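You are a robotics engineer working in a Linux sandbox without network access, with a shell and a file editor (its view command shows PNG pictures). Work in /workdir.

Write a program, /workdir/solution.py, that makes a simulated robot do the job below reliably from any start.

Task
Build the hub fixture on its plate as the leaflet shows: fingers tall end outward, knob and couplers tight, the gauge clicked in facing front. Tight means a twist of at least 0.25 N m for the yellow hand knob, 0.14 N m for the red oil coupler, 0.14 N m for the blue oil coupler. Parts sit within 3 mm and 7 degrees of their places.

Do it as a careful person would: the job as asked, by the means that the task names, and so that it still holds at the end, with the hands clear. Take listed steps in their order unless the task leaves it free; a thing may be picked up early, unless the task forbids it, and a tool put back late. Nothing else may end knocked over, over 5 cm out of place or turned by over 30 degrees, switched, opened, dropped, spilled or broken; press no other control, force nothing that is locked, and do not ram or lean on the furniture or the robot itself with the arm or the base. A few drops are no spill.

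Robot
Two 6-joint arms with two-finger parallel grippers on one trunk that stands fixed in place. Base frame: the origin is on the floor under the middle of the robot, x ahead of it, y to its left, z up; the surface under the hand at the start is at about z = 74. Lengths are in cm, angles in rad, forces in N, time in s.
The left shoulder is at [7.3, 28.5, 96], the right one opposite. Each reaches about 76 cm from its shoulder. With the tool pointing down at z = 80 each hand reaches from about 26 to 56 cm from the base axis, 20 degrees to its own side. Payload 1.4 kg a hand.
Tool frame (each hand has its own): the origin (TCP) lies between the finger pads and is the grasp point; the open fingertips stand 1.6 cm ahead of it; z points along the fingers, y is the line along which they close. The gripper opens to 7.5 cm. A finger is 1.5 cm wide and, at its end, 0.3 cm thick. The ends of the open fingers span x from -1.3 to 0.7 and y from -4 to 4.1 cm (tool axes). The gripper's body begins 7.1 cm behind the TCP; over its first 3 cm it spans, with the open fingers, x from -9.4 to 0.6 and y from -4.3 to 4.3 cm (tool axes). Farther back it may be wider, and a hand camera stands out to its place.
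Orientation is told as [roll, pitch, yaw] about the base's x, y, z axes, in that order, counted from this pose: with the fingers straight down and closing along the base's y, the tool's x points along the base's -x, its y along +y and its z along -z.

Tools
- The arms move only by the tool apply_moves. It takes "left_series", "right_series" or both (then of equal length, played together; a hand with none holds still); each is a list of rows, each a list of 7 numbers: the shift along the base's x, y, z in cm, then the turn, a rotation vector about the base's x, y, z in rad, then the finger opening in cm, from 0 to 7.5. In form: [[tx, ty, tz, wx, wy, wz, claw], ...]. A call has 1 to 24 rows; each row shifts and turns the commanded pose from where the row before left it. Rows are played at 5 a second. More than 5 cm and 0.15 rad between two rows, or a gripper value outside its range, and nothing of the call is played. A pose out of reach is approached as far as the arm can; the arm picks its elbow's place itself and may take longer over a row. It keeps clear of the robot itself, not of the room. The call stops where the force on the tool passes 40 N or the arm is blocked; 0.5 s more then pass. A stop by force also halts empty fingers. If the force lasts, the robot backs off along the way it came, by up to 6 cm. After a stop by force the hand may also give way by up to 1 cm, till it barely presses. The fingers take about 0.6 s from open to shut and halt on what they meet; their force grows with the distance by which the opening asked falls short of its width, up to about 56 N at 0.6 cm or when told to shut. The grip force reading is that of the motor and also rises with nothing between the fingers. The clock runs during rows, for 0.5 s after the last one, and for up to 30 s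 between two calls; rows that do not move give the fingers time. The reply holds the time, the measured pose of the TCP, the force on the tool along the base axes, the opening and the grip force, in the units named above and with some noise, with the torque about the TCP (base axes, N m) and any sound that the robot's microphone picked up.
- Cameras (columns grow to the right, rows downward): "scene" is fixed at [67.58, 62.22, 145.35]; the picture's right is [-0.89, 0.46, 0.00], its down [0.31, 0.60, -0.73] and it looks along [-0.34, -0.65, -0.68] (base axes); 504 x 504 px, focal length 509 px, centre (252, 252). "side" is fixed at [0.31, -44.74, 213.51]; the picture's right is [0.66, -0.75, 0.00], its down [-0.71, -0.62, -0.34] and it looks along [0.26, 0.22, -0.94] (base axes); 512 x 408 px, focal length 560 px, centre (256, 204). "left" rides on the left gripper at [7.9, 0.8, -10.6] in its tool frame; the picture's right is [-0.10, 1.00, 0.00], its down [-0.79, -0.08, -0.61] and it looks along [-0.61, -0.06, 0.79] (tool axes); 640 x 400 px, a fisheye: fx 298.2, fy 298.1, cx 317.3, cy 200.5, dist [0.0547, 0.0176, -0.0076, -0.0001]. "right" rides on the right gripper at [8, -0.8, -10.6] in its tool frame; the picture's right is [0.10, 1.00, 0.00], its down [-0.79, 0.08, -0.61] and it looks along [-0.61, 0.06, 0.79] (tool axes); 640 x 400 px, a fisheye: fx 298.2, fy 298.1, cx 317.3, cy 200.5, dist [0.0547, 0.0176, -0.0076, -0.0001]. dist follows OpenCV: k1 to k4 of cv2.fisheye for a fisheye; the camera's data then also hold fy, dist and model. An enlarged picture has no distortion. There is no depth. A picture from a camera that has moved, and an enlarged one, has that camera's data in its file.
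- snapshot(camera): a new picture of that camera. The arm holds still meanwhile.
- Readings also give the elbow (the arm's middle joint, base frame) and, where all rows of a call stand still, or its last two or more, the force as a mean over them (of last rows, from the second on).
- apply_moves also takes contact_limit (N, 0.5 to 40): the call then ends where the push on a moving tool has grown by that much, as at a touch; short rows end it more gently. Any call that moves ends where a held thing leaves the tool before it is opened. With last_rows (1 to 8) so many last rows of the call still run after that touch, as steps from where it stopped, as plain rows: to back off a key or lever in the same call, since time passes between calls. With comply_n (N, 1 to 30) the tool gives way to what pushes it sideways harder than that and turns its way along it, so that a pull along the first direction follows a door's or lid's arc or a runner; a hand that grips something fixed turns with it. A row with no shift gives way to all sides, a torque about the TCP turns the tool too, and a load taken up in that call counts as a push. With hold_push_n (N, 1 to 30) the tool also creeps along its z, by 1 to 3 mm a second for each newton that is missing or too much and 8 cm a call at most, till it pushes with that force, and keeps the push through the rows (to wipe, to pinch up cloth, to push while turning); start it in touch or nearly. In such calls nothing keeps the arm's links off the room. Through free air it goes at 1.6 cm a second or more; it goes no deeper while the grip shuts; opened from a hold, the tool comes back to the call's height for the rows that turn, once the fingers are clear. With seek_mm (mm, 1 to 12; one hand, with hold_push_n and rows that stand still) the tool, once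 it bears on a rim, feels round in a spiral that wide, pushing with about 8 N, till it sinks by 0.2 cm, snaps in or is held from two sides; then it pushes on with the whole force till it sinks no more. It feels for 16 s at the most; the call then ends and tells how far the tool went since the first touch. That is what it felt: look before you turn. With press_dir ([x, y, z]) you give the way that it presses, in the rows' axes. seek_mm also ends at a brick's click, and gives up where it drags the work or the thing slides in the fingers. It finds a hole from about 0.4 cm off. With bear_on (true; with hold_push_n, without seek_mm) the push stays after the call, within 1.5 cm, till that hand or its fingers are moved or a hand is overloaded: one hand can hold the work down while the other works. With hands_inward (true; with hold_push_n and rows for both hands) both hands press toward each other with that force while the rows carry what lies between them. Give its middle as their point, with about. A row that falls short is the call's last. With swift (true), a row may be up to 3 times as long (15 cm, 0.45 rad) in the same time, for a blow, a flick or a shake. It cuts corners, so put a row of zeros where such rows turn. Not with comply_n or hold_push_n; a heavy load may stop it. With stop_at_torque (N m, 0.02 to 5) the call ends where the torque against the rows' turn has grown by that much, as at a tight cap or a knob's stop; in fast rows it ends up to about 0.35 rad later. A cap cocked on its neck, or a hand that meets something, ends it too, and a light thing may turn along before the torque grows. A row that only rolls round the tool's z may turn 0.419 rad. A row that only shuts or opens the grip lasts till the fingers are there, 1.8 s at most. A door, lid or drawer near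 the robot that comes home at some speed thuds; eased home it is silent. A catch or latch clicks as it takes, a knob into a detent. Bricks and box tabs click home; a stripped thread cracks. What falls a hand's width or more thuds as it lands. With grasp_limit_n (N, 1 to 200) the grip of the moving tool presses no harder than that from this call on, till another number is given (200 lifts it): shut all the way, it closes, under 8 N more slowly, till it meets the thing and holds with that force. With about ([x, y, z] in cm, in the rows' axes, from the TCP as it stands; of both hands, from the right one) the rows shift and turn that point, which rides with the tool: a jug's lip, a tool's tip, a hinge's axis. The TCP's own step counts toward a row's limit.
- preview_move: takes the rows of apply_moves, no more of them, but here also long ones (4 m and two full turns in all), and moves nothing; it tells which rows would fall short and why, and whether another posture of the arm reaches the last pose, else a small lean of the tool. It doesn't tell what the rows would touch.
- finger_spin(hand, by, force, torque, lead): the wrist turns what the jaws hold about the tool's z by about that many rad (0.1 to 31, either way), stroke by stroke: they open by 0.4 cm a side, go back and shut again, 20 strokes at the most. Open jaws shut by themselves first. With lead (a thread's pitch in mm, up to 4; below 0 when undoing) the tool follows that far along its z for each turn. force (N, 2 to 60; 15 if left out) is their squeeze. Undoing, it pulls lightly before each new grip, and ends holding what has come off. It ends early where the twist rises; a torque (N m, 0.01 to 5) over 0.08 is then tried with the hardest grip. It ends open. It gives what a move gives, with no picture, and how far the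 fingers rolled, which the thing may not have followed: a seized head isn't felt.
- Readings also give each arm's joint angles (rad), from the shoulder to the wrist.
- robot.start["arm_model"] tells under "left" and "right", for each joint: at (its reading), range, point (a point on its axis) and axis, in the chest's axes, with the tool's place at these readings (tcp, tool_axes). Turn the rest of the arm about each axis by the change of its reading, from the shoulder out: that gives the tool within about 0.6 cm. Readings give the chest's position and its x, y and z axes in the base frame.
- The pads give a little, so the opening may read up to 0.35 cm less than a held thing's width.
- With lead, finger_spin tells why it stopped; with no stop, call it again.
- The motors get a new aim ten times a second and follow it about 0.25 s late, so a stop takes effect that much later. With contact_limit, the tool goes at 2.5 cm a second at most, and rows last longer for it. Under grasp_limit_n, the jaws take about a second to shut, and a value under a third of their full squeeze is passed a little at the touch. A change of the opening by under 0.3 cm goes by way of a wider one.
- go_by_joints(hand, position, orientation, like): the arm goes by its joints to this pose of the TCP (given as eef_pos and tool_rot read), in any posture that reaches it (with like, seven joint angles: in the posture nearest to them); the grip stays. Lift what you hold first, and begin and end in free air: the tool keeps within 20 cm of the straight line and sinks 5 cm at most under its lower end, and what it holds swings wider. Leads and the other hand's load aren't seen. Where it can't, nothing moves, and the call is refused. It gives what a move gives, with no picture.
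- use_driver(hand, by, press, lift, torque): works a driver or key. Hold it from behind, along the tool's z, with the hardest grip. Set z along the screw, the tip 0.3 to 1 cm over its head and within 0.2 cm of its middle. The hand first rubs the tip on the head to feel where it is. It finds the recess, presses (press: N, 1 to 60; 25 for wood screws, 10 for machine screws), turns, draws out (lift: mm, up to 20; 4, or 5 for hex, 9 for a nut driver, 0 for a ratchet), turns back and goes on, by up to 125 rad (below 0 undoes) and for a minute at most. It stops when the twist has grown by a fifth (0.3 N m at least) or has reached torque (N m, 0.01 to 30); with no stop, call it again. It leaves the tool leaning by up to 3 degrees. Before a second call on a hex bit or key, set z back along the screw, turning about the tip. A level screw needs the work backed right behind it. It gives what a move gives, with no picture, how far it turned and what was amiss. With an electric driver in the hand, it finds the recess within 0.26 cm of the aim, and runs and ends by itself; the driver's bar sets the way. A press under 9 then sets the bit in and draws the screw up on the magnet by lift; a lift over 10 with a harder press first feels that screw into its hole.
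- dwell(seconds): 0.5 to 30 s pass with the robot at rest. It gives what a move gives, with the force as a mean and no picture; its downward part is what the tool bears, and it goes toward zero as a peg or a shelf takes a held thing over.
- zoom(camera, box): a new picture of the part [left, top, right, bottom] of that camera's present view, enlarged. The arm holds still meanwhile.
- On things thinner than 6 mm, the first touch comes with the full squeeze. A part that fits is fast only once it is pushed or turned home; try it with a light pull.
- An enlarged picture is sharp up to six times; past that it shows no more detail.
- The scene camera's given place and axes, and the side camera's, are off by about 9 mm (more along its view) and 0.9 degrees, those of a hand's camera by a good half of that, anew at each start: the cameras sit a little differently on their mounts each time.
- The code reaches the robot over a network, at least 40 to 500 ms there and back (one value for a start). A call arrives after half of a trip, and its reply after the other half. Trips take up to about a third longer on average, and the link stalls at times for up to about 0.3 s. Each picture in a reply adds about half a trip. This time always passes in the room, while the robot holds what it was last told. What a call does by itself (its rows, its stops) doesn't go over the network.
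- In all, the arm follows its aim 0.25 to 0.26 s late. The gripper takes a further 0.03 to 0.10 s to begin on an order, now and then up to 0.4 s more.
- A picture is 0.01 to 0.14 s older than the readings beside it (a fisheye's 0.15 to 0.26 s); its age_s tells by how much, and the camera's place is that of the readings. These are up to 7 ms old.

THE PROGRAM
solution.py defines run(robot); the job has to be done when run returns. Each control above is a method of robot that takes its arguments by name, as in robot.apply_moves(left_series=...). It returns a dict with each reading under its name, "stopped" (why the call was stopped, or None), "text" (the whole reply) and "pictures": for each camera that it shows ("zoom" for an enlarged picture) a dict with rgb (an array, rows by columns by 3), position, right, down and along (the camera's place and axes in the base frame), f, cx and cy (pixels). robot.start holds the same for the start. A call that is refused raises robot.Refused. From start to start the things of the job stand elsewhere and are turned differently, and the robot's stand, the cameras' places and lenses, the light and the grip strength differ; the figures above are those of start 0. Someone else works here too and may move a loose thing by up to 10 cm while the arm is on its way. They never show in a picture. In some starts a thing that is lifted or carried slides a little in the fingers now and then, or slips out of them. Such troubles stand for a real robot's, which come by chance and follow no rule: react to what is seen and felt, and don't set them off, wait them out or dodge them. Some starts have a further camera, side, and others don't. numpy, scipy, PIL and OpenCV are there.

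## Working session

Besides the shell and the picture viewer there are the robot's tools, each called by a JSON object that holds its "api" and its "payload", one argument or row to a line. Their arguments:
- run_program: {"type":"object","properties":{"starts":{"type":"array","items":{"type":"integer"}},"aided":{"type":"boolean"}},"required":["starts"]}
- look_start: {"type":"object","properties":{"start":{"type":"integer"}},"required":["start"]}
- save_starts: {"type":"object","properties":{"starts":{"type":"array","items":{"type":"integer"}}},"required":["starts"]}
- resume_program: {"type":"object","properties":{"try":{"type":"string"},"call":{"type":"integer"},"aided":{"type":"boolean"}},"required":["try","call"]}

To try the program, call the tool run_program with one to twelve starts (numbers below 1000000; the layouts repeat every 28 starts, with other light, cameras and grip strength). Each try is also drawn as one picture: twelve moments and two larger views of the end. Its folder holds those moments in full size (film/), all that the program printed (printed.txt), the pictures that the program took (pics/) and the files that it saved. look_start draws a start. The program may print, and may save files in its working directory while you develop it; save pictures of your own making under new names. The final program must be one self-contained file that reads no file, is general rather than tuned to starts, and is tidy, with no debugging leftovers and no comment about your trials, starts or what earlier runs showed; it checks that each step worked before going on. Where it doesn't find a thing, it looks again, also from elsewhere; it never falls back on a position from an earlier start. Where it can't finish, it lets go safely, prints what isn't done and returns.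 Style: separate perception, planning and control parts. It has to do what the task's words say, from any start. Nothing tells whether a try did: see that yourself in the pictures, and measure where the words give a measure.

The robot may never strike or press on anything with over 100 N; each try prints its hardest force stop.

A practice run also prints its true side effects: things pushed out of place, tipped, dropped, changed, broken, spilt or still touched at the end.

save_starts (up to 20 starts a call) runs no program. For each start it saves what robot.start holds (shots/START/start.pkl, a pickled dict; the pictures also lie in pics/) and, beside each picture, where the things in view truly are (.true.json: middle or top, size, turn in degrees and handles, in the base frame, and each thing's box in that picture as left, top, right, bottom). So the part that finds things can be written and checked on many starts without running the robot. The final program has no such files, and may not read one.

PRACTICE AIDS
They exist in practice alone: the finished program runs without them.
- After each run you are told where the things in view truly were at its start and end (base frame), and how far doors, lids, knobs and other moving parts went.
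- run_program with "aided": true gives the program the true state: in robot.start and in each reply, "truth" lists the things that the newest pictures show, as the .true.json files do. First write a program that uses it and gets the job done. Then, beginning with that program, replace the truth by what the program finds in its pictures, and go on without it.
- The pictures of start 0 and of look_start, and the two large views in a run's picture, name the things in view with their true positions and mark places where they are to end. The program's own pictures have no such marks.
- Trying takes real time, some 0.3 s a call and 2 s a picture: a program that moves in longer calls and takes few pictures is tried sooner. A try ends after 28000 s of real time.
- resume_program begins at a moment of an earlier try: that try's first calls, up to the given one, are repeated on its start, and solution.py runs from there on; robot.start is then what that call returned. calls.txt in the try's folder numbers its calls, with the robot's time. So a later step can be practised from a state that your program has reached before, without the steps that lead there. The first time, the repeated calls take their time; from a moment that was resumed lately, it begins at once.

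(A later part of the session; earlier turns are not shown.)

```bash
cd /workdir; cat src/g_* src/h_*
```

```text
# =============================================================================
# Planning: postures, routes and viewpoints
# =============================================================================

CAMERA_TILT = 37.6 * DEG
SELF_MARGIN = 0.6
PARKED = np.array([-0.35, -0.25, 1.6, 1.5, 1.57, 0.0])


def tool_pose(position, yaw, tilt=0.0):
    """Fingers down, their back toward yaw, their tips swung that way by tilt."""
    return pose(position, about_z(yaw) @ about_y(-tilt) @ TOOL_DOWN)


def posture_room(scene, linkage, joints, gap, load=None, skip=(), enough=2.0):
    """The room that is left around the arm, the hand and its load (points in the tool frame).

    The robot also keeps a margin to its own stand, and goes by its readings for that.
    """
    tool = linkage.tool(joints)
    points, wanted = hand_skin(round(gap * 2 + 0.49) / 2)
    room = scene.room((tool[:3, :3] @ points.T + tool[:3, 3:]).T, wanted, skip, enough)
    if tool[0, 3] < STAND_EDGE + 18:
        told = linkage.told_pose(joints)
        room = STAND.room(told[:3, :3] @ points.T + told[:3, 3:], np.full(len(points), SELF_MARGIN), room)
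    if load is not None:
        room = scene.room(carry(tool, load), np.zeros(len(load)), skip, room)
    limbs = linkage.limbs(joints)
    return scene.room(limbs, np.full(len(limbs), 5.0), skip, room)


def joint_line(start, end, step=0.1):
    return list(np.linspace(start, end, 1 + max(1, math.ceil(np.abs(end - start).max() / step)))[1:])


def plan_route(scene, linkage, start, goal, gap, load=None, skip=()):
    """A joint path that rises as far as it must to keep clear of everything; else the one with most room."""
    def raised(joints, height):
        tool = linkage.tool(joints)
        inward = unit((linkage.shoulder - tool[:3, 3]) * (1, 1, 0))
        for share in (0, 0.2, 0.4, 0.7):
            higher = linkage.joints(shifted(tool, height * (UP + share * inward)))
            if joint_margin(higher) > 0:
                return higher
        return np.clip(joints - (0, height / 50, 0, 0, 0, 0), JOINT_LOW, JOINT_HIGH)

    def room(joints):
        return posture_room(scene, linkage, joints, gap, load, skip, 2.5)

    wanted, best = min(2.5, room(start), room(goal)) - 0.2, (-np.inf, None)
    for height in (0, 4, 8, 13, 19):
        corners = [start, raised(start, height), raised(goal, height), goal] if height else [start, goal]
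        path = sum((joint_line(*leg) for leg in zip(corners, corners[1:])), [])
        least = min(room(joints) for before, after in zip([start] + path, path)
                    for joints in ((before + after) / 2, after))
        if least >= wanted:
            return path
        best = max(best, (least, path), key=lambda entry: entry[0])
    return best[1]


def plan_view(scene, linkage, target, distance, elevation, swing, gap=OPEN, skip=()):
    """Joints for a clear look at the target: as nearly as may be from this elevation and this far off the arm's heading."""
    heading = math.atan2(*(target - linkage.shoulder)[1::-1])
    choices = itertools.product(np.arange(-12, 13) * 15 * DEG, np.arange(35, 106, 10) * DEG, (1.0, 1.25, 0.85))
    for turn_by, rise, scale in sorted(choices, key=lambda choice: abs(choice[0] - swing)
                                       + 2.5 * abs(choice[1] - elevation) + 2 * abs(choice[2] - 1)):
        azimuth = heading + turn_by
        eye = target + scale * distance * about_z(azimuth) @ (-math.cos(rise), 0, math.sin(rise))
        tool = tool_pose((0, 0, 0), azimuth, math.pi / 2 - rise - CAMERA_TILT + 20 * DEG)
        tool = shifted(tool, eye - carry(tool, linkage.mount[:3, 3]))
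        joints = linkage.joints(tool)
        if (joint_margin(joints) > 0.08 and tool[2, 3] > TABLE_Z + 10
                and np.linalg.norm((tool[:3, 3] - linkage.shoulder)[:2]) > 20
                and not scene.hidden(eye, target[None], skip)[0]
                and posture_room(scene, linkage, joints, gap, enough=2.5) >= 2.5):
            return joints
    return None


# =============================================================================
# Planning: how to hold a part on its way
# =============================================================================

PAD = np.array([(0.5, 0, 1.8), (0.1, 0, 1.8), (-1.3, 0, 0.84), (-3.05, 0, -1.13), (0.55, 0, -1.13)])
TILTS = np.array([-38, -34, -28, -20, -10, 0, 8, 16, 24, 29, 32, 35, 38, 42, 46, 50, 55, 61]) * DEG
HOVER = 5.5
SHORT_END = (0, 0.72, 2.5)
EARLY = 0.4

Grip = collections.namedtuple("Grip", "tool across cost")
Hold = collections.namedtuple("Hold", "arm grip site frame opening cost")
Move = collections.namedtuple("Move", "cost take leave")
NO_MOVE = Move(np.inf, None, None)


def by_cost(entry):
    return entry.cost


def pad_on(point, yaw, tilt):
    """The tool pose at which the lower end of the pads has the height of the point and lies around it."""
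    frame = tool_pose((0, 0, 0), 0, tilt)
    x, _, z = carry(frame, PAD).T
    level = z.min() + 0.6
    crossings = [x[a] + (x[b] - x[a]) * (level - z[a]) / (z[b] - z[a])
                 for a, b in zip(range(5), (1, 2, 3, 4, 0)) if (z[a] < level) != (z[b] < level)]
    return upright(*point, yaw) @ shifted(frame, (-np.mean(crossings), 0, -z.min()))


def stands(frame):
    return frame[2, 2] > 0.9


def standing_grips(kind):
    """The ways to take a part that stands, as tool poses in the part's own frame."""
    step = {ROUND: FULL, FULL: 90 * DEG, math.pi: 15 * DEG}.get(kind.period, kind.period)
    for index, yaw in enumerate(np.arange(0, kind.period or 1, step)):
        across = index % 2 if kind.period == FULL else 0
        for (x, z, cost), tilt in itertools.product([SHORT_END] if kind is FINGER and across else kind.purchases, TILTS):
            yield Grip(pad_on((x, 0, z), yaw, tilt), across, cost)


def fallen_grips(kind, frame):
    """The ways to take a part that lies or leans in this pose, each judged by how much of its sides the pads cover."""
    ground = carry(frame, kind.shape.corners)[:, 2].min()
    for across, sign in itertools.product((0, 1) if kind.period == FULL else (0,), (1, -1)):
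        way, face = sign * frame[:3, :3] @ CLOSINGS[across], carry(frame, kind.face(across))
        yaw, middle = math.atan2(-way[0], way[1]), face.mean(axis=0)
        depth = max(-1.0, ground + 0.17 - middle[2])
        for shift, tilt in itertools.product(np.arange(-5, 6) * 0.35, TILTS) if abs(way[2]) < 0.75 else ():
            tool = upright(*middle, yaw) @ pose(rotation=about_x(math.asin(way[2]))) @ pad_on((shift, 0, depth), 0, tilt)
            spots = carry(inverse(tool), face)
            inside = (np.cross(np.roll(PAD, 1, axis=0) - PAD, spots[:, None] - PAD)[..., 1] > 0).all(axis=1)
            covered = min(1.0, inside.sum() / min(len(face), 140))
            if covered > 0.33:
                yield Grip(inverse(frame) @ tool, across, 1.5 * (1 - covered))


def grips(kind, frame):
    return standing_grips(kind) if stands(frame) else fallen_grips(kind, frame)


def posture_cost(linkage, tool, least=0.04):
    """How ill a pose suits the arm; infinite if a joint comes nearer to its end than the least margin."""
    joints = linkage.joints(tool)
    margin = joint_margin(joints)
    if margin < least:
        return np.inf
    return 4 * max(0, 0.25 - margin) + 3 * max(0, 1.0 - joints[2]) + 0.15 * abs(joints[5]) + 0.3 * abs(joints[4] - 1.57)


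class Site:
    """A place where a part is taken or left, with the poses that will do there and what each costs.

    A finger may be taken a little askew. Light parts may be let go early, to slide the last bit into their seats.
    A bold hand may seem to brush its neighbours, and may tip a slim part sideways as it takes it.
    """

    def __init__(self, scene, kind, frame, part=None, seat=False, bold=False):
        self.scene, self.kind, self.frame, self.part = scene, kind, frame, part
        self.leeway = (0.15 if seat else 0.3) if bold else 0.03
        self.rise, self.care = (max(4, RIMS[kind][0] + 2.5), 1.0) if seat else (max(HOVER, scene.spitted(frame)), 0.3)
        self.skip = [part] + [other for other in scene.loose(kind)
                              if not part and np.linalg.norm((other.frame - frame)[:3, 3]) < 2]
        self.screwed = seat and kind in TIGHT
        spins = np.arange(0, FULL, 15 * DEG if self.screwed else kind.period or 15 * DEG) if abs(frame[2, 2]) > 0.9 else [0]
        self.variants = [(frame @ upright(0, 0, 0, spin), 0.0) for spin in spins]
        if kind.flips and not stands(frame):
            self.variants.append((frame @ pose(2 * kind.middle, about_y(math.pi)), 0.0))
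        if seat and not self.screwed and kind not in (BODY, GAUGE):
            self.variants += [(shifted(variant, EARLY * UP), 0.7) for variant, _ in self.variants]
        if kind is FINGER and seat:
            self.variants += [(frame @ pose(max(EARLY, 0.045 * abs(roll)) * UP, about_x(roll * DEG)), 0.6 + 0.25 * abs(roll))
                              for roll in (-3, 3, -6, 6, -9, 9, -12, 12, -15, 15)]
        elif kind is FINGER and part and stands(frame):
            self.variants = [(frame @ pose(0.01 * abs(roll) * UP, about_z(yaw * DEG) @ about_x(roll * DEG)),
                              0.07 * abs(yaw) + 0.2 * abs(roll))
                             for yaw, roll in itertools.product((0, -10, 10, -20, 20), (0, -6, 6))]
        if bold and part and stands(frame) and kind.widths[0] < 2:
            self.variants += [(variant @ turned(pose(0.01 * abs(roll) * UP), about_x(roll * DEG), 0.75 * kind.height * UP),
                               cost + 0.1 * abs(roll)) for variant, cost in self.variants if cost < 1
                              for roll in (-12, 12, -22, 22)]

    def way(self, tool):
        """The hand's way off the site for each cm of height: out from under the stand as far as the pads' plane allows."""
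        out = np.array([np.clip(STAND_EDGE + self.kind.radius + 4 - self.frame[0, 3], 0, 6) / self.rise, 0, 0])
        return UP + (out - (out @ tool[:3, 1]) * tool[:3, 1]) * (1, 1, 0)

    def hold(self, arm, grip, limit=np.inf):
        """The best way for this arm to stand here with this grip, if there is one that costs less than the limit."""
        ranked, best, width = [], None, self.kind.widths[grip.across]
        points, wanted = hand_skin(round(width + 0.5))
        for frame, cost in self.variants:
            tool = frame @ grip.tool
            tilt = math.acos(min(1.0, -tool[2, 2]))
            cost += grip.cost + self.care * (0.8 * tilt + 3 * max(0, tilt - 0.6))
            cost += self.part.distrust(grip, tool) if self.part and cost < limit else 0
            if (tilt < (0.8 if self.screwed else 1.16) and cost < limit
                    and (points @ tool[2, :3] - wanted).min() + tool[2, 3] > TABLE_Z - 0.1):
                ranked.append((cost + posture_cost(arm.linkage, tool), frame, tool))
        for cost, frame, tool in sorted(ranked, key=lambda entry: entry[0]):
            if cost >= limit:
                break
            cost += 0.3 * posture_cost(arm.linkage, shifted(tool, self.rise * self.way(tool)), 0.0)
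            cost += self.turning_cost(arm.linkage, tool, width) if self.screwed else 0
            for spare in (1.8, 1.1, 0.6) if self.part else (0.7,):
                opening = min(OPEN, width + spare)
                room = self.room(arm.linkage, tool, opening) if cost < limit else -1
                if room > -self.leeway and not self.part:
                    room = posture_room(self.scene, arm.linkage, arm.linkage.joints(tool), width, skip=self.skip,
                                        enough=room)
                total = cost + 4 * (0.25 - room) + bool(self.part) * 0.7 * (1.8 - spare)
                if room > -self.leeway and total < limit:
                    best, limit = Hold(arm, grip, self, frame, opening, total), total
                if room >= 0.25:
                    break
        return best

    def turning_cost(self, linkage, tool, width):
        """How ill it suits the arm to swing to and fro about the part's axis."""
        cost = 0
        for angle in (-30 * DEG, 30 * DEG):
            swung = turned(tool, about_z(angle), self.frame[:3, 3])
            cost += 0.4 * posture_cost(linkage, swung)
            if cost < np.inf and posture_room(self.scene, linkage, linkage.joints(swung), width + 1.7,
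                                              skip=self.skip, enough=0.1) < 0:
                return np.inf
        return cost

    def holds(self, arms):
        """The good holds here, the best first."""
        holds, limit = [], np.inf
        for grip, arm in itertools.product(sorted(grips(self.kind, self.frame), key=by_cost), arms):
            hold = self.hold(arm, grip, limit)
            if hold:
                holds.append(hold)
                limit = min(limit, hold.cost + (3.5 if stands(self.frame) else 6))
        return sorted(holds, key=by_cost)

    def room(self, linkage, tool, opening):
        """The room that the hand has on its way down to this pose."""
        room, way = 0.25, self.way(tool)
        for height in (0, 1.2, 2.5, 4, 5.5, 8, 10, 12):
            if height <= self.rise and room > -self.leeway:
                room = posture_room(self.scene, linkage, linkage.joints(shifted(tool, height * way)), opening,
                                    skip=self.skip, enough=room)
        return room


def best_pair(holds, site, limit=np.inf):
    """The cheapest move that joins one of the holds with the same grip at another site."""
    best = NO_MOVE
    for hold in holds:
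        other = site.hold(hold.arm, hold.grip, limit - hold.cost)
        if other:
            limit = hold.cost + other.cost
            best = Move(limit, hold, other) if hold.site.part else Move(limit, other, hold)
    return best


def free_spots(scene, part):
    """Places on the table, well away from everything, where the part could stand for a while."""
    grid = np.stack(np.meshgrid(np.arange(-20, 12, 2.0), np.arange(-56, 46, 2.0)), axis=-1).reshape(-1, 2)
    spots = carry(scene.plate, np.c_[grid, np.full(len(grid), -PLATE_THICKNESS)])
    room = np.full(len(spots), 9.0)
    for thing in scene.things([part]):
        room = np.minimum(room, np.linalg.norm(np.maximum(0, np.maximum(thing.low - spots, spots - thing.high))[:, :2],
                                               axis=1))
    room -= part.kind.radius
    usable = (room > 1.3) & scene.on_table(spots, part.kind.radius + 2.5)
    return spots[usable], room[usable]


def handy_spots(scene, part, arms, near, count):
    """A few free spots, apart from each other and new to the part, that suit these arms and are not far from a point."""
    spots, room = free_spots(scene, part)
    unease = 0.6 * np.maximum(0, 4.5 - room) + 0.02 * np.linalg.norm(spots - near, axis=1)
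    for landing in part.landings:
        unease += 0.8 * (np.linalg.norm((spots - landing)[:, :2], axis=1) < 7)
    for arm in arms:
        unease += 0.1 * np.abs(np.linalg.norm((spots - arm.linkage.shoulder)[:, :2], axis=1) - 40)
    for _ in range(min(count, len(spots))):
        spot = spots[unease.argmin()]
        unease[np.linalg.norm(spots - spot, axis=1) < 5] += 2
        yield spot


def plan_relay(takes, leaves, limit):
    """A move to a spot on the table from which a standing part can go on well; its cost is that of both moves."""
    best, part = NO_MOVE, takes[0].site.part
    scene, kind = takes[0].site.scene, part.kind
    for first, second in itertools.product(*({hold.arm.side: hold.arm for hold in holds}.values()
                                             for holds in (takes, leaves))):
        fetch, bring = ([hold for hold in holds if hold.arm is arm][:5]
                        for holds, arm in ((takes, first), (leaves, second)))
        for spot in handy_spots(scene, part, (first, second), leaves[0].frame[:3, 3], 3):
            for yaw in np.arange(0, kind.period if kind.period > 1 else 0.1, 30 * DEG):
                frame = upright(*spot, yaw) @ kind.tipped(0, 0)
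                down, up = (Site(scene, kind, frame, part=taken) for taken in (None, part))
                down.variants, up.variants = [[entry for entry in down.variants if not entry[1]]] * 2
                move = best_pair(fetch, down, limit - bring[0].cost)
                cost = move.cost + best_pair(bring, up, limit - move.cost).cost if move.take else np.inf
                if cost < limit:
                    best, limit = move._replace(cost=cost), cost
    return best


def landings(scene, part, arm, across):
    """Sites on the table where a part, tipped about the pads' line, may be let go to settle, the most upright first.

    One that is to lie is turned so that the arm can tip it far the next time.
    """
    kind, sites = part.kind, []
    for spot in handy_spots(scene, part, [arm], part.middle, 2):
        heading = math.atan2(*(spot - arm.linkage.shoulder)[1::-1])
        for _, degrees, back, forth in (basin for basin in kind.basins if basin[0] == across):
            yaws = heading + (np.array([90, 270]) - 90 * across if degrees else np.arange(0, 360, 30)) * DEG
            for share in (0, -0.3, 0.3, -0.6, 0.6):
                off = share * (forth if share > 0 else -back)
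                if back + 3 <= off <= forth - 3:
                    tipped = kind.tipped(across, degrees + off)
                    site = Site(scene, kind, pose(spot) @ tipped)
                    site.variants = [(upright(*spot, yaw) @ tipped, 2 * abs(share) + abs(degrees) / 20) for yaw in yaws]
                    site.skip.append(part)
                    sites.append(site)
    return sorted(sites, key=lambda site: site.variants[0][1])


def plan_righting(takes, limit):
    """A move that leaves a fallen part on the table upright, or else handier than it is."""
    best, source = NO_MOVE, takes[0].site
    for (_, across), arm in {(hold.arm.side, hold.grip.across): hold.arm for hold in takes}.items():
        holds = [hold for hold in takes if hold.arm is arm and hold.grip.across == across]
        for site in landings(source.scene, source.part, arm, across):
            move = best_pair(holds, site, limit)
            best, limit = (move, move.cost) if move.take else (best, limit)
    return best


def plan_move(arms, parts, target, bold):
    """The best move of one of the parts to the target, or to the table first if that serves better."""
    sources = [Site(target.scene, part.kind, part.frame, part=part, bold=bold) for part in parts]
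    leaves, best = target.holds(arms), NO_MOVE
    for source in sources:
        best = min(best, best_pair(leaves, source, best.cost) if stands(source.frame) else NO_MOVE, key=by_cost)
    for source in sorted(sources, key=lambda source: not stands(source.frame)) if leaves else ():
        if best.cost < leaves[0].cost + (1.5 if best.take and best.leave.site is target else 2.5):
            break
        takes = source.holds(arms)
        if takes and stands(source.frame):
            best = min(best, plan_relay(takes, leaves, best.cost - 0.8), key=by_cost)
        elif takes and not best.take:
            best = plan_righting(takes, np.inf)
            best = min(best, best_pair(takes, target, best.cost + leaves[0].cost - 1), key=by_cost)
    return best


def plan_rescue(arms, scene, part):
    """A move to a handier spot for a part that the grown fixture would hem in, or else no move."""
    def best_holds(scene, bold):
        return Site(scene, part.kind, part.frame, part=part, bold=bold).holds(arms)

    if (not stands(part.frame) or np.linalg.norm((part.frame - scene.plate)[:2, 3]) > 17
            or best_holds(scene.grown(part.kind), False)):
        return NO_MOVE
    takes = best_holds(scene, False) or best_holds(scene, True)
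    leaves = Site(scene, part.kind, scene.open_seats(part.kind)[-1], seat=True).holds(arms)
    return plan_relay(takes, leaves, np.inf) if takes and leaves else NO_MOVE
```

```bash
cd /workdir; cat src/i_* src/k_*; cat dev/hooks.py
```

```text
# =============================================================================
# Control: one arm with its gripper and camera
# =============================================================================

RUN_UP = np.array([0.012, 0, 0, 0, 0.012, 0.012])
TIP = np.array([0.0, 0.0, 1.2])
DETAIL = 38.0
FRICTION_LAG = np.array([0.005, 0.013, 0.007, 0.006, 0.006, 0.005])


class Trouble(Exception):
    """A step that cannot be done as planned."""


class Stopped(Trouble):
    """The robot has cut a call short."""


class Hopeless(Trouble):
    """A step for which no way is known at all."""


def told_tool(reply, side):
    rotation = Rotation.from_euler("xyz", reply[side + "_tool_rot"]).as_matrix() @ TOOL_DOWN
    return pose(reply[side + "_eef_pos"], rotation)


class Arm:
    """Moves an arm along joint paths, leading each joint by the lag that its friction causes."""

    def __init__(self, robot, side):
        self.robot, self.side = robot, side
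        self.lens = View(robot.start["pictures"][side])
        self.linkage = Linkage(side, inverse(told_tool(robot.start, side)) @ self.lens.given)
        self._read(robot.start)
        self.opening, self.table_hues = OPEN, table_hues(self.lens, np.float32((0.42, 0.04, 4.9)))
        self.point, self.lift, self.sag, self.sounds = TIP, 0.0, np.zeros(6), 0
        self.resume()

    def _read(self, reply):
        self.reply = reply
        self.joints = self.linkage.told_joints(told_tool(reply, self.side))
        self.gap = reply[self.side + "_finger_gap"]

    @property
    def tool(self):
        return self.linkage.tool(self.joints)

    @property
    def torque(self):
        """The torque on the tool about the upright, in N m."""
        return self.reply[self.side + "_wrist_torque"][2]

    def resume(self):
        """Go on from where the arm stands, as the robot does after it has cut a call short."""
        self.command, self.heading = self.joints.copy(), np.zeros(6)

    def _rows(self, start, end):
        """The fewest even steps between two joint commands that rows can take."""
        for count in itertools.count(1):
            aims = np.linspace(start, end, count + 1)
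            tools = [self.linkage.told_pose(aim) for aim in aims]
            steps = np.array([np.r_[(after - before)[:3, 3], turn_vector(after[:3, :3] @ before[:3, :3].T)]
                              for before, after in zip(tools, tools[1:])])
            if (np.linalg.norm(steps.reshape(-1, 2, 3), axis=2) < (4.9, 0.148)).all():
                return [step + [float(self.opening)] for step in steps.tolist()], list(aims[1:])

    def play(self, commands, **options):
        """Send joint commands as rows."""
        pieces = [self._rows(start, end) for start, end in zip([self.command] + list(commands), commands)]
        rows, aims = (sum(lists, []) for lists in zip(*pieces))
        for first in range(0, len(rows), 24):
            self._read(self.robot.apply_moves(**{self.side + "_series": rows[first:first + 24]}, **options))
            self.command = aims[min(first + 24, len(rows)) - 1]
            self.sounds += bool(self.reply.get("heard"))
            if self.reply["stopped"]:
                self.resume()
                raise Stopped(self.reply["stopped"])

    def follow(self, path, free=True, **options):
        """Go through the joint readings of the path; in free air the sag is learnt on the way."""
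        if min(map(joint_margin, path)) < min(-0.03, joint_margin(self.joints) - 0.03):
            raise Trouble(f"a pose is out of the {self.side} arm's reach")
        commands, last = [], self.joints
        for joints in path:
            self.heading = np.where(np.abs(joints - last) > 0.001, np.sign(joints - last), self.heading)
            lead = self.linkage.give(joints, self.point, self.lift * UP) if self.lift else 0
            commands.append(np.clip(joints + self.sag + lead + FRICTION_LAG * self.heading,
                                    JOINT_LOW - (0, 0, 0.1, 0, 0, 0), JOINT_HIGH))
            last = joints
        self.play(commands + commands[-1:], **options)
        if free and np.abs(last - self.joints).max() > 0.06:
            log("  resume", last - self.joints)  #D
            self.command, self.heading = self.joints + self.sag, np.zeros(6)
        elif free:
            sag = self.sag + 0.6 * (last - self.joints)
            self.sag = np.clip(sag, -0.04, 0.04)
            self.command = self.command + self.sag - sag

    def glide(self, *tools, step=2.0, **options):
        """Go through poses of the tool in straight lines."""
        path = []
        for start, end in zip((self.tool, *tools), tools):
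            shift, swing = np.linalg.norm(twist_of(inverse(start) @ end).reshape(2, 3), axis=1)
            count = max(1, math.ceil(max(shift / step, swing / 0.1)))
            path += [self.linkage.joints(blend(start, end, (index + 1) / count)) for index in range(count)]
        self.follow(path, **options)

    def descend(self, tool, high, low=0.0, step=0.45, free=True, way=UP):
        """Come down in a straight line from high above a pose to low above it.

        The joints that stand still on the way down are first run up to their places from one side.
        """
        def above(height):
            return self.linkage.joints(shifted(tool, height * way))

        lift = max(0.0, min(0.7, tool[2, 3] + high - self.tool[2, 3]))
        path = [self.linkage.joints(shifted(self.tool, lift * way))]
        path += [above(high) - share * RUN_UP for share in (1, 0.5, 0)]
        path += [above(height) for height in np.linspace(high, low, 1 + math.ceil((high - low) / step))[1:]]
        self.follow(path, free=free)

    def rise(self, height):
        """Go straight up, as far as the arm's reach lets it."""
        path = [self.linkage.joints(shifted(self.tool, up * UP)) for up in np.linspace(0, height, 1 + math.ceil(height))[1:]]
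        least = min(0.0, joint_margin(self.joints) - 0.02)
        path = list(itertools.takewhile(lambda joints: joint_margin(joints) > least, path))
        if path:
            self.follow(path)

    def grip(self, opening, force=200):
        self.opening = float(np.clip(opening, 0, OPEN))
        self.play([self.command] * 3, grasp_limit_n=force)

    def look(self, point=None, width=10.0):
        """A picture of the hand's camera, enlarged to about this width around the point if one is given."""
        if point is None:
            picture = self.robot.snapshot(camera=self.side)["pictures"][self.side]
        else:
            whole = self.lens
            whole.frame = self.linkage.camera(self.joints)
            size = np.array([whole.width, whole.height])
            half = 0.5 * width * whole.focal[0] / np.linalg.norm(point - whole.frame[:3, 3])
            half = int(np.clip(half, 40, size.min() / 2))
            centre = np.clip(whole.project(point), half, size - half).astype(int)
            box = [*(centre - half).tolist(), *(centre + half).tolist()]
            picture = self.robot.zoom(camera=self.side, box=box)["pictures"]["zoom"]
        view = View(picture)
        self.table_hues = table_hues(view, self.table_hues)
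        view.linkage, view.gap, view.table_hues = self.linkage, self.gap, self.table_hues
        view.joints = self.linkage.told_joints(view.given @ inverse(self.linkage.told_mount))
        view.locate()
        if point is not None and view.scale_at(point) > DETAIL:
            view.shrink(DETAIL / view.scale_at(point))
        return view


# =============================================================================
# The job
# =============================================================================

SURE = 0.56
BENCH_SPOTS = [(-2, 20), (12, 8), (10, 33), (-4, 40), (-18, 30), (-16, 8),
               (-16, -14), (-3, -25), (12, -17), (12, -38), (-3, -44), (-18, -38)]


class Workshop:
    """Both arms and the scene: moving about, looking and calibrating."""

    def __init__(self, robot):
        self.arms = [Arm(robot, "right"), Arm(robot, "left")]
        self.scene, self.sightings, self.views, self.busy = Scene(), [], [], None

    def travel(self, arm, goal, load=None, skip=()):
        """Take an arm through free air, with the other one out of the way."""
        if self.busy not in (None, arm):
            self.park(self.busy)
        self.busy = arm
        for _ in range(3):
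            gap = max(arm.gap, arm.opening)
            arm.follow(plan_route(self.scene, arm.linkage, arm.joints, goal, gap, load, skip))
            if np.abs(arm.joints - goal).max() < 0.06:
                return
        raise Trouble(f"the {arm.side} arm does not get where it should")

    def park(self, arm):
        self.busy = None
        self.travel(arm, PARKED)
        self.busy = None

    def note_plate(self, view, fit):
        if fit.support > 0.55 and fit.count > 200:
            self.sightings.append(Sighting(view.linkage, view.joints, inverse(view.frame) @ fit.frame, fit.information))
            plate = self.scene.plate if "plate" in self.scene.fixed else upright(
                *fit.frame[:2, 3], TABLE_Z + PLATE_THICKNESS, yaw_of(fit.frame))
            self.scene.set_plate(calibrate([arm.linkage for arm in self.arms], self.sightings, plate, 2))
            return True
        return False

    def sight_plate(self, arm):
        view = arm.look()
        self.views.append(view)
        fit = Fit(None)
        if "plate" in self.scene.fixed:
            fit = fit_shape(view, PLATE, self.scene.plate, [1] * 3 + [0.03] * 3, (16, 8, 4, 3))
        if fit.support < 0.7:
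            fit = max(fit, find_plate(view), key=lambda fit: fit.support * fit.count)
        view.forget()
        note(view, "plate", [(PLATE, fit.frame)], fit.support, fit.count)  #D
        return self.note_plate(view, fit)

    def first_sight(self, arm):
        """Look round from high above the table until the plate shows, and measure the camera's mount."""
        linkage, seen = arm.linkage, False
        for attempt, (y, x) in enumerate(itertools.product((-8, -22, 8), (40, 33, 47))):
            if "plate" in self.scene.fixed:
                joints = plan_view(self.scene, linkage, carry(self.scene.plate, (0, -4, 0.5)), 36, 60 * DEG,
                                   0.2 * attempt * (-1) ** attempt)
            else:
                joints = linkage.joints(tool_pose((x, y, 99), 0.3 * linkage.mirror, 0.25))
            if joints is not None and joint_margin(joints) > 0:
                self.travel(arm, joints)
                if not linkage.mount_information.any():
                    measure_mount(arm.look(carry(arm.tool, (0, 0, -0.5)), 14), arm.tool)
                seen = self.sight_plate(arm) or seen
                if seen and linkage.mount_information.any():
                    return
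        raise Trouble(f"the {arm.side} camera does not find the plate")

    def set_up(self, arm):
        """Calibrate an arm by views of the plate from all round."""
        self.first_sight(arm)
        for distance, elevation, swing in ((32, 65, 0), (27, 75, 50), (30, 80, 105), (26, 50, 30), (25, 80, 0),
                                           (26, 50, -30), (27, 75, -50), (30, 80, -105)):
            joints = plan_view(self.scene, arm.linkage, carry(self.scene.plate, (0, -4, 0.5)),
                               distance, elevation * DEG, swing * DEG)
            if joints is not None:
                self.travel(arm, joints)
                self.sight_plate(arm)

    def missing(self):
        return [kind for kind, count in COUNTS.items() if sum(part.kind is kind for part in self.scene.parts) < count]

    def scan(self, arm, reach=40):
        """Zoom in on whatever this camera shows that is not known yet, and take in the parts among it."""
        scene, view, fallen = self.scene, arm.look(), []
        for pixel, kinds in strange_patches(view, scene, self.missing(), reach):
            kinds = [kind for kind in kinds if kind in self.missing()]
            point = view.on_level(pixel, scene.level_at(view, pixel) + 1.5)
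            if not kinds:
                continue
            close = arm.look(point, max(9, 3.6 * max(kind.radius for kind in kinds)))
            match = identify(close, scene, close.project(point), kinds)
            note(close, "scan", [(match.kind.shape, match.frame)] if match.kind else [], match.kind and match.kind.name, match.score)  #D
            if match.score > SURE and stands(match.frame):
                scene.admit(Thing(match.kind.shape, match.frame, match.kind))
            elif match.score > SURE - 0.06:
                fallen.append(match)
        for match in sorted(fallen, key=by_score, reverse=True):
            if match.kind in self.missing() and scene.has_place_for(match.kind, match.frame):
                self.inspect(arm, match)

    def inspect(self, arm, match):
        """Take in what seems to be a fallen part if a look from close above bears it out."""
        scene, kind = self.scene, match.kind
        point = carry(match.frame, kind.middle)
        joints = plan_view(scene, arm.linkage, point, 22, 75 * DEG, 0.0, skip=[scene.fixed["plate"]])
        if joints is not None:
            self.travel(arm, joints)
            view = arm.look(point, max(12, 3.6 * kind.radius))
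            match = identify(view, scene, view.project(point), [kind])
            note(view, "inspect", [(kind.shape, match.frame)], kind.name, match.score, match.support)  #D
        if match.score > SURE:
            scene.admit(Thing(kind.shape, match.frame, kind))

    def sweep(self, spots, swing=0.0, elevation=85 * DEG):
        """Look down at spots of the bench, given in the plate's axes, while parts are missing."""
        for x, y in spots:
            target = carry(self.scene.plate, (x, y, 0.5))
            for arm in sorted(self.arms, key=lambda arm: np.linalg.norm(target - arm.linkage.shoulder)
                              - 8 * (arm is self.busy)) if self.missing() else ():
                heading = math.atan2(*(target - arm.linkage.shoulder)[1::-1])
                joints = plan_view(self.scene, arm.linkage, target, 30, elevation, swing - heading,
                                   skip=self.scene.things([self.scene.fixed["stand"]]))
                if joints is not None:
                    self.travel(arm, joints)
                    self.scan(arm)
                    break

    def survey(self):
        right, left = self.arms
        scene = self.scene
        self.park(left)
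        self.set_up(right)
        self.set_up(left)
        for view in self.views:
            view.locate()
        leaflet = find_leaflet(self.views, scene)
        if leaflet is not None:
            scene.fixed["leaflet"] = Thing(LEAFLET, leaflet)
        self.views = []
        for kind in (RED_COUPLER, BLUE_COUPLER, GAUGE):
            scene.parts.append(Thing(kind.shape, scene.rack_seat(kind.name), kind))
        self.search()

    def search(self, near=None):
        """Look for the parts that are missing: first round a point, then all over the bench, from side after side."""
        if near is not None:
            x, y = carry(inverse(self.scene.plate), near)[:2]
            self.sweep([(x, y), (x - 7, y + 9), (x + 7, y + 9), (x + 7, y - 9), (x - 7, y - 9)])
        for swing, elevation in ((0, 85), (50, 70), (-50, 70)):
            self.sweep(BENCH_SPOTS, swing * DEG, elevation * DEG)
        log("missing", [kind.name for kind in self.missing()])  #D


import pickle,time,os
np.set_printoptions(precision=3,suppress=True,linewidth=200)
_notes=[0]
def note(view,tag,items,*info,others=()):
    im=cv2.resize(view.rgb[...,::-1],None,fx=1,fy=1);im=cv2.LUT(im,(255*(np.arange(256)/255)**0.8).astype(np.uint8))
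    for k,(shape,frame) in enumerate(items):
        if frame is None: continue
        _,px,_,_=seen_edges(view,shape,inverse(view.frame)@frame,others)
        for p in px: cv2.circle(im,(int(round(p[0]*16)),int(round(p[1]*16))),13,[(0,255,0),(0,0,255),(255,0,255),(0,255,255)][k%4],-1,cv2.LINE_AA,4)
    cv2.putText(im,f'{_notes[0]} c{Spy.calls} {tag} '+' '.join(f'{x:.2f}' if isinstance(x,float) else str(x) for x in info),(4,18),0,0.6,(0,255,255),2)
    os.makedirs('n',exist_ok=True);cv2.imwrite(f'n/{_notes[0]:03d}_{tag.replace(" ","_")}.jpg',im);raw=dict(jpg=cv2.imencode('.jpg',view.rgb,[cv2.IMWRITE_JPEG_QUALITY,96,cv2.IMWRITE_JPEG_SAMPLING_FACTOR,cv2.IMWRITE_JPEG_SAMPLING_FACTOR_444])[1],call=Spy.calls,frames=[f for _,f in items],side=view.linkage and view.linkage.mirror,errors=view.linkage and view.linkage.errors,**{k:getattr(view,k) for k in 'height width focal centre distortion given frame joints gap table_hues'.split()});pickle.dump(raw,open(f'n/{_notes[0]:03d}.pkl','wb'));_notes[0]+=1
def log(*a):
    with open('log.txt','a') as f: print(f'[{Spy.calls}]',*[f'{x:.2f}' if isinstance(x,float) else x for x in a],file=f)
class Spy:
    calls=0;robot=None
    def __getattr__(self,name):
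        if name.startswith('__'): raise AttributeError(name)
        f=getattr(Spy.robot,name)
        if not callable(f) or name=='Refused': return f
        def call(**k):
            r=f(**k);Spy.calls+=1
            if r.get('stopped'): log('  stopped:',name,r['stopped'])
            if r.get('heard'): log('  heard:',r['heard'])
            return r
        return call
_named={k:v for k,v in globals().items() if isinstance(v,(Shape,Kind))}
_named.update({k+'.shape':v.shape for k,v in list(_named.items()) if isinstance(v,Kind)})
_ids={id(v):k for k,v in _named.items()}
class _P(pickle.Pickler):
    def persistent_id(self,o):
        if isinstance(o,View): o.forget()
        if isinstance(o,Spy): return 'spy'
        if isinstance(o,type) and o.__name__ in globals() and globals()[o.__name__] is o: return 'class:'+o.__name__
        return _ids.get(id(o))
class _U(pickle.Unpickler):
    def persistent_load(self,k): return Spy() if k=='spy' else globals()[k[6:]] if k.startswith('class:') else _named[k]
def checkpoint(state,tag=''):
    with open(f'state_{Spy.calls}.pkl','wb') as f: _P(f).dump((Spy.calls,state))
    log('checkpoint',tag,'cpu',time.process_time(),'MB',__import__('resource').getrusage(0).ru_maxrss//1024,time.strftime('%H:%M:%S'))
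def restore(path):
    Spy.calls,state=_U(open(path,'rb')).load();return state
```

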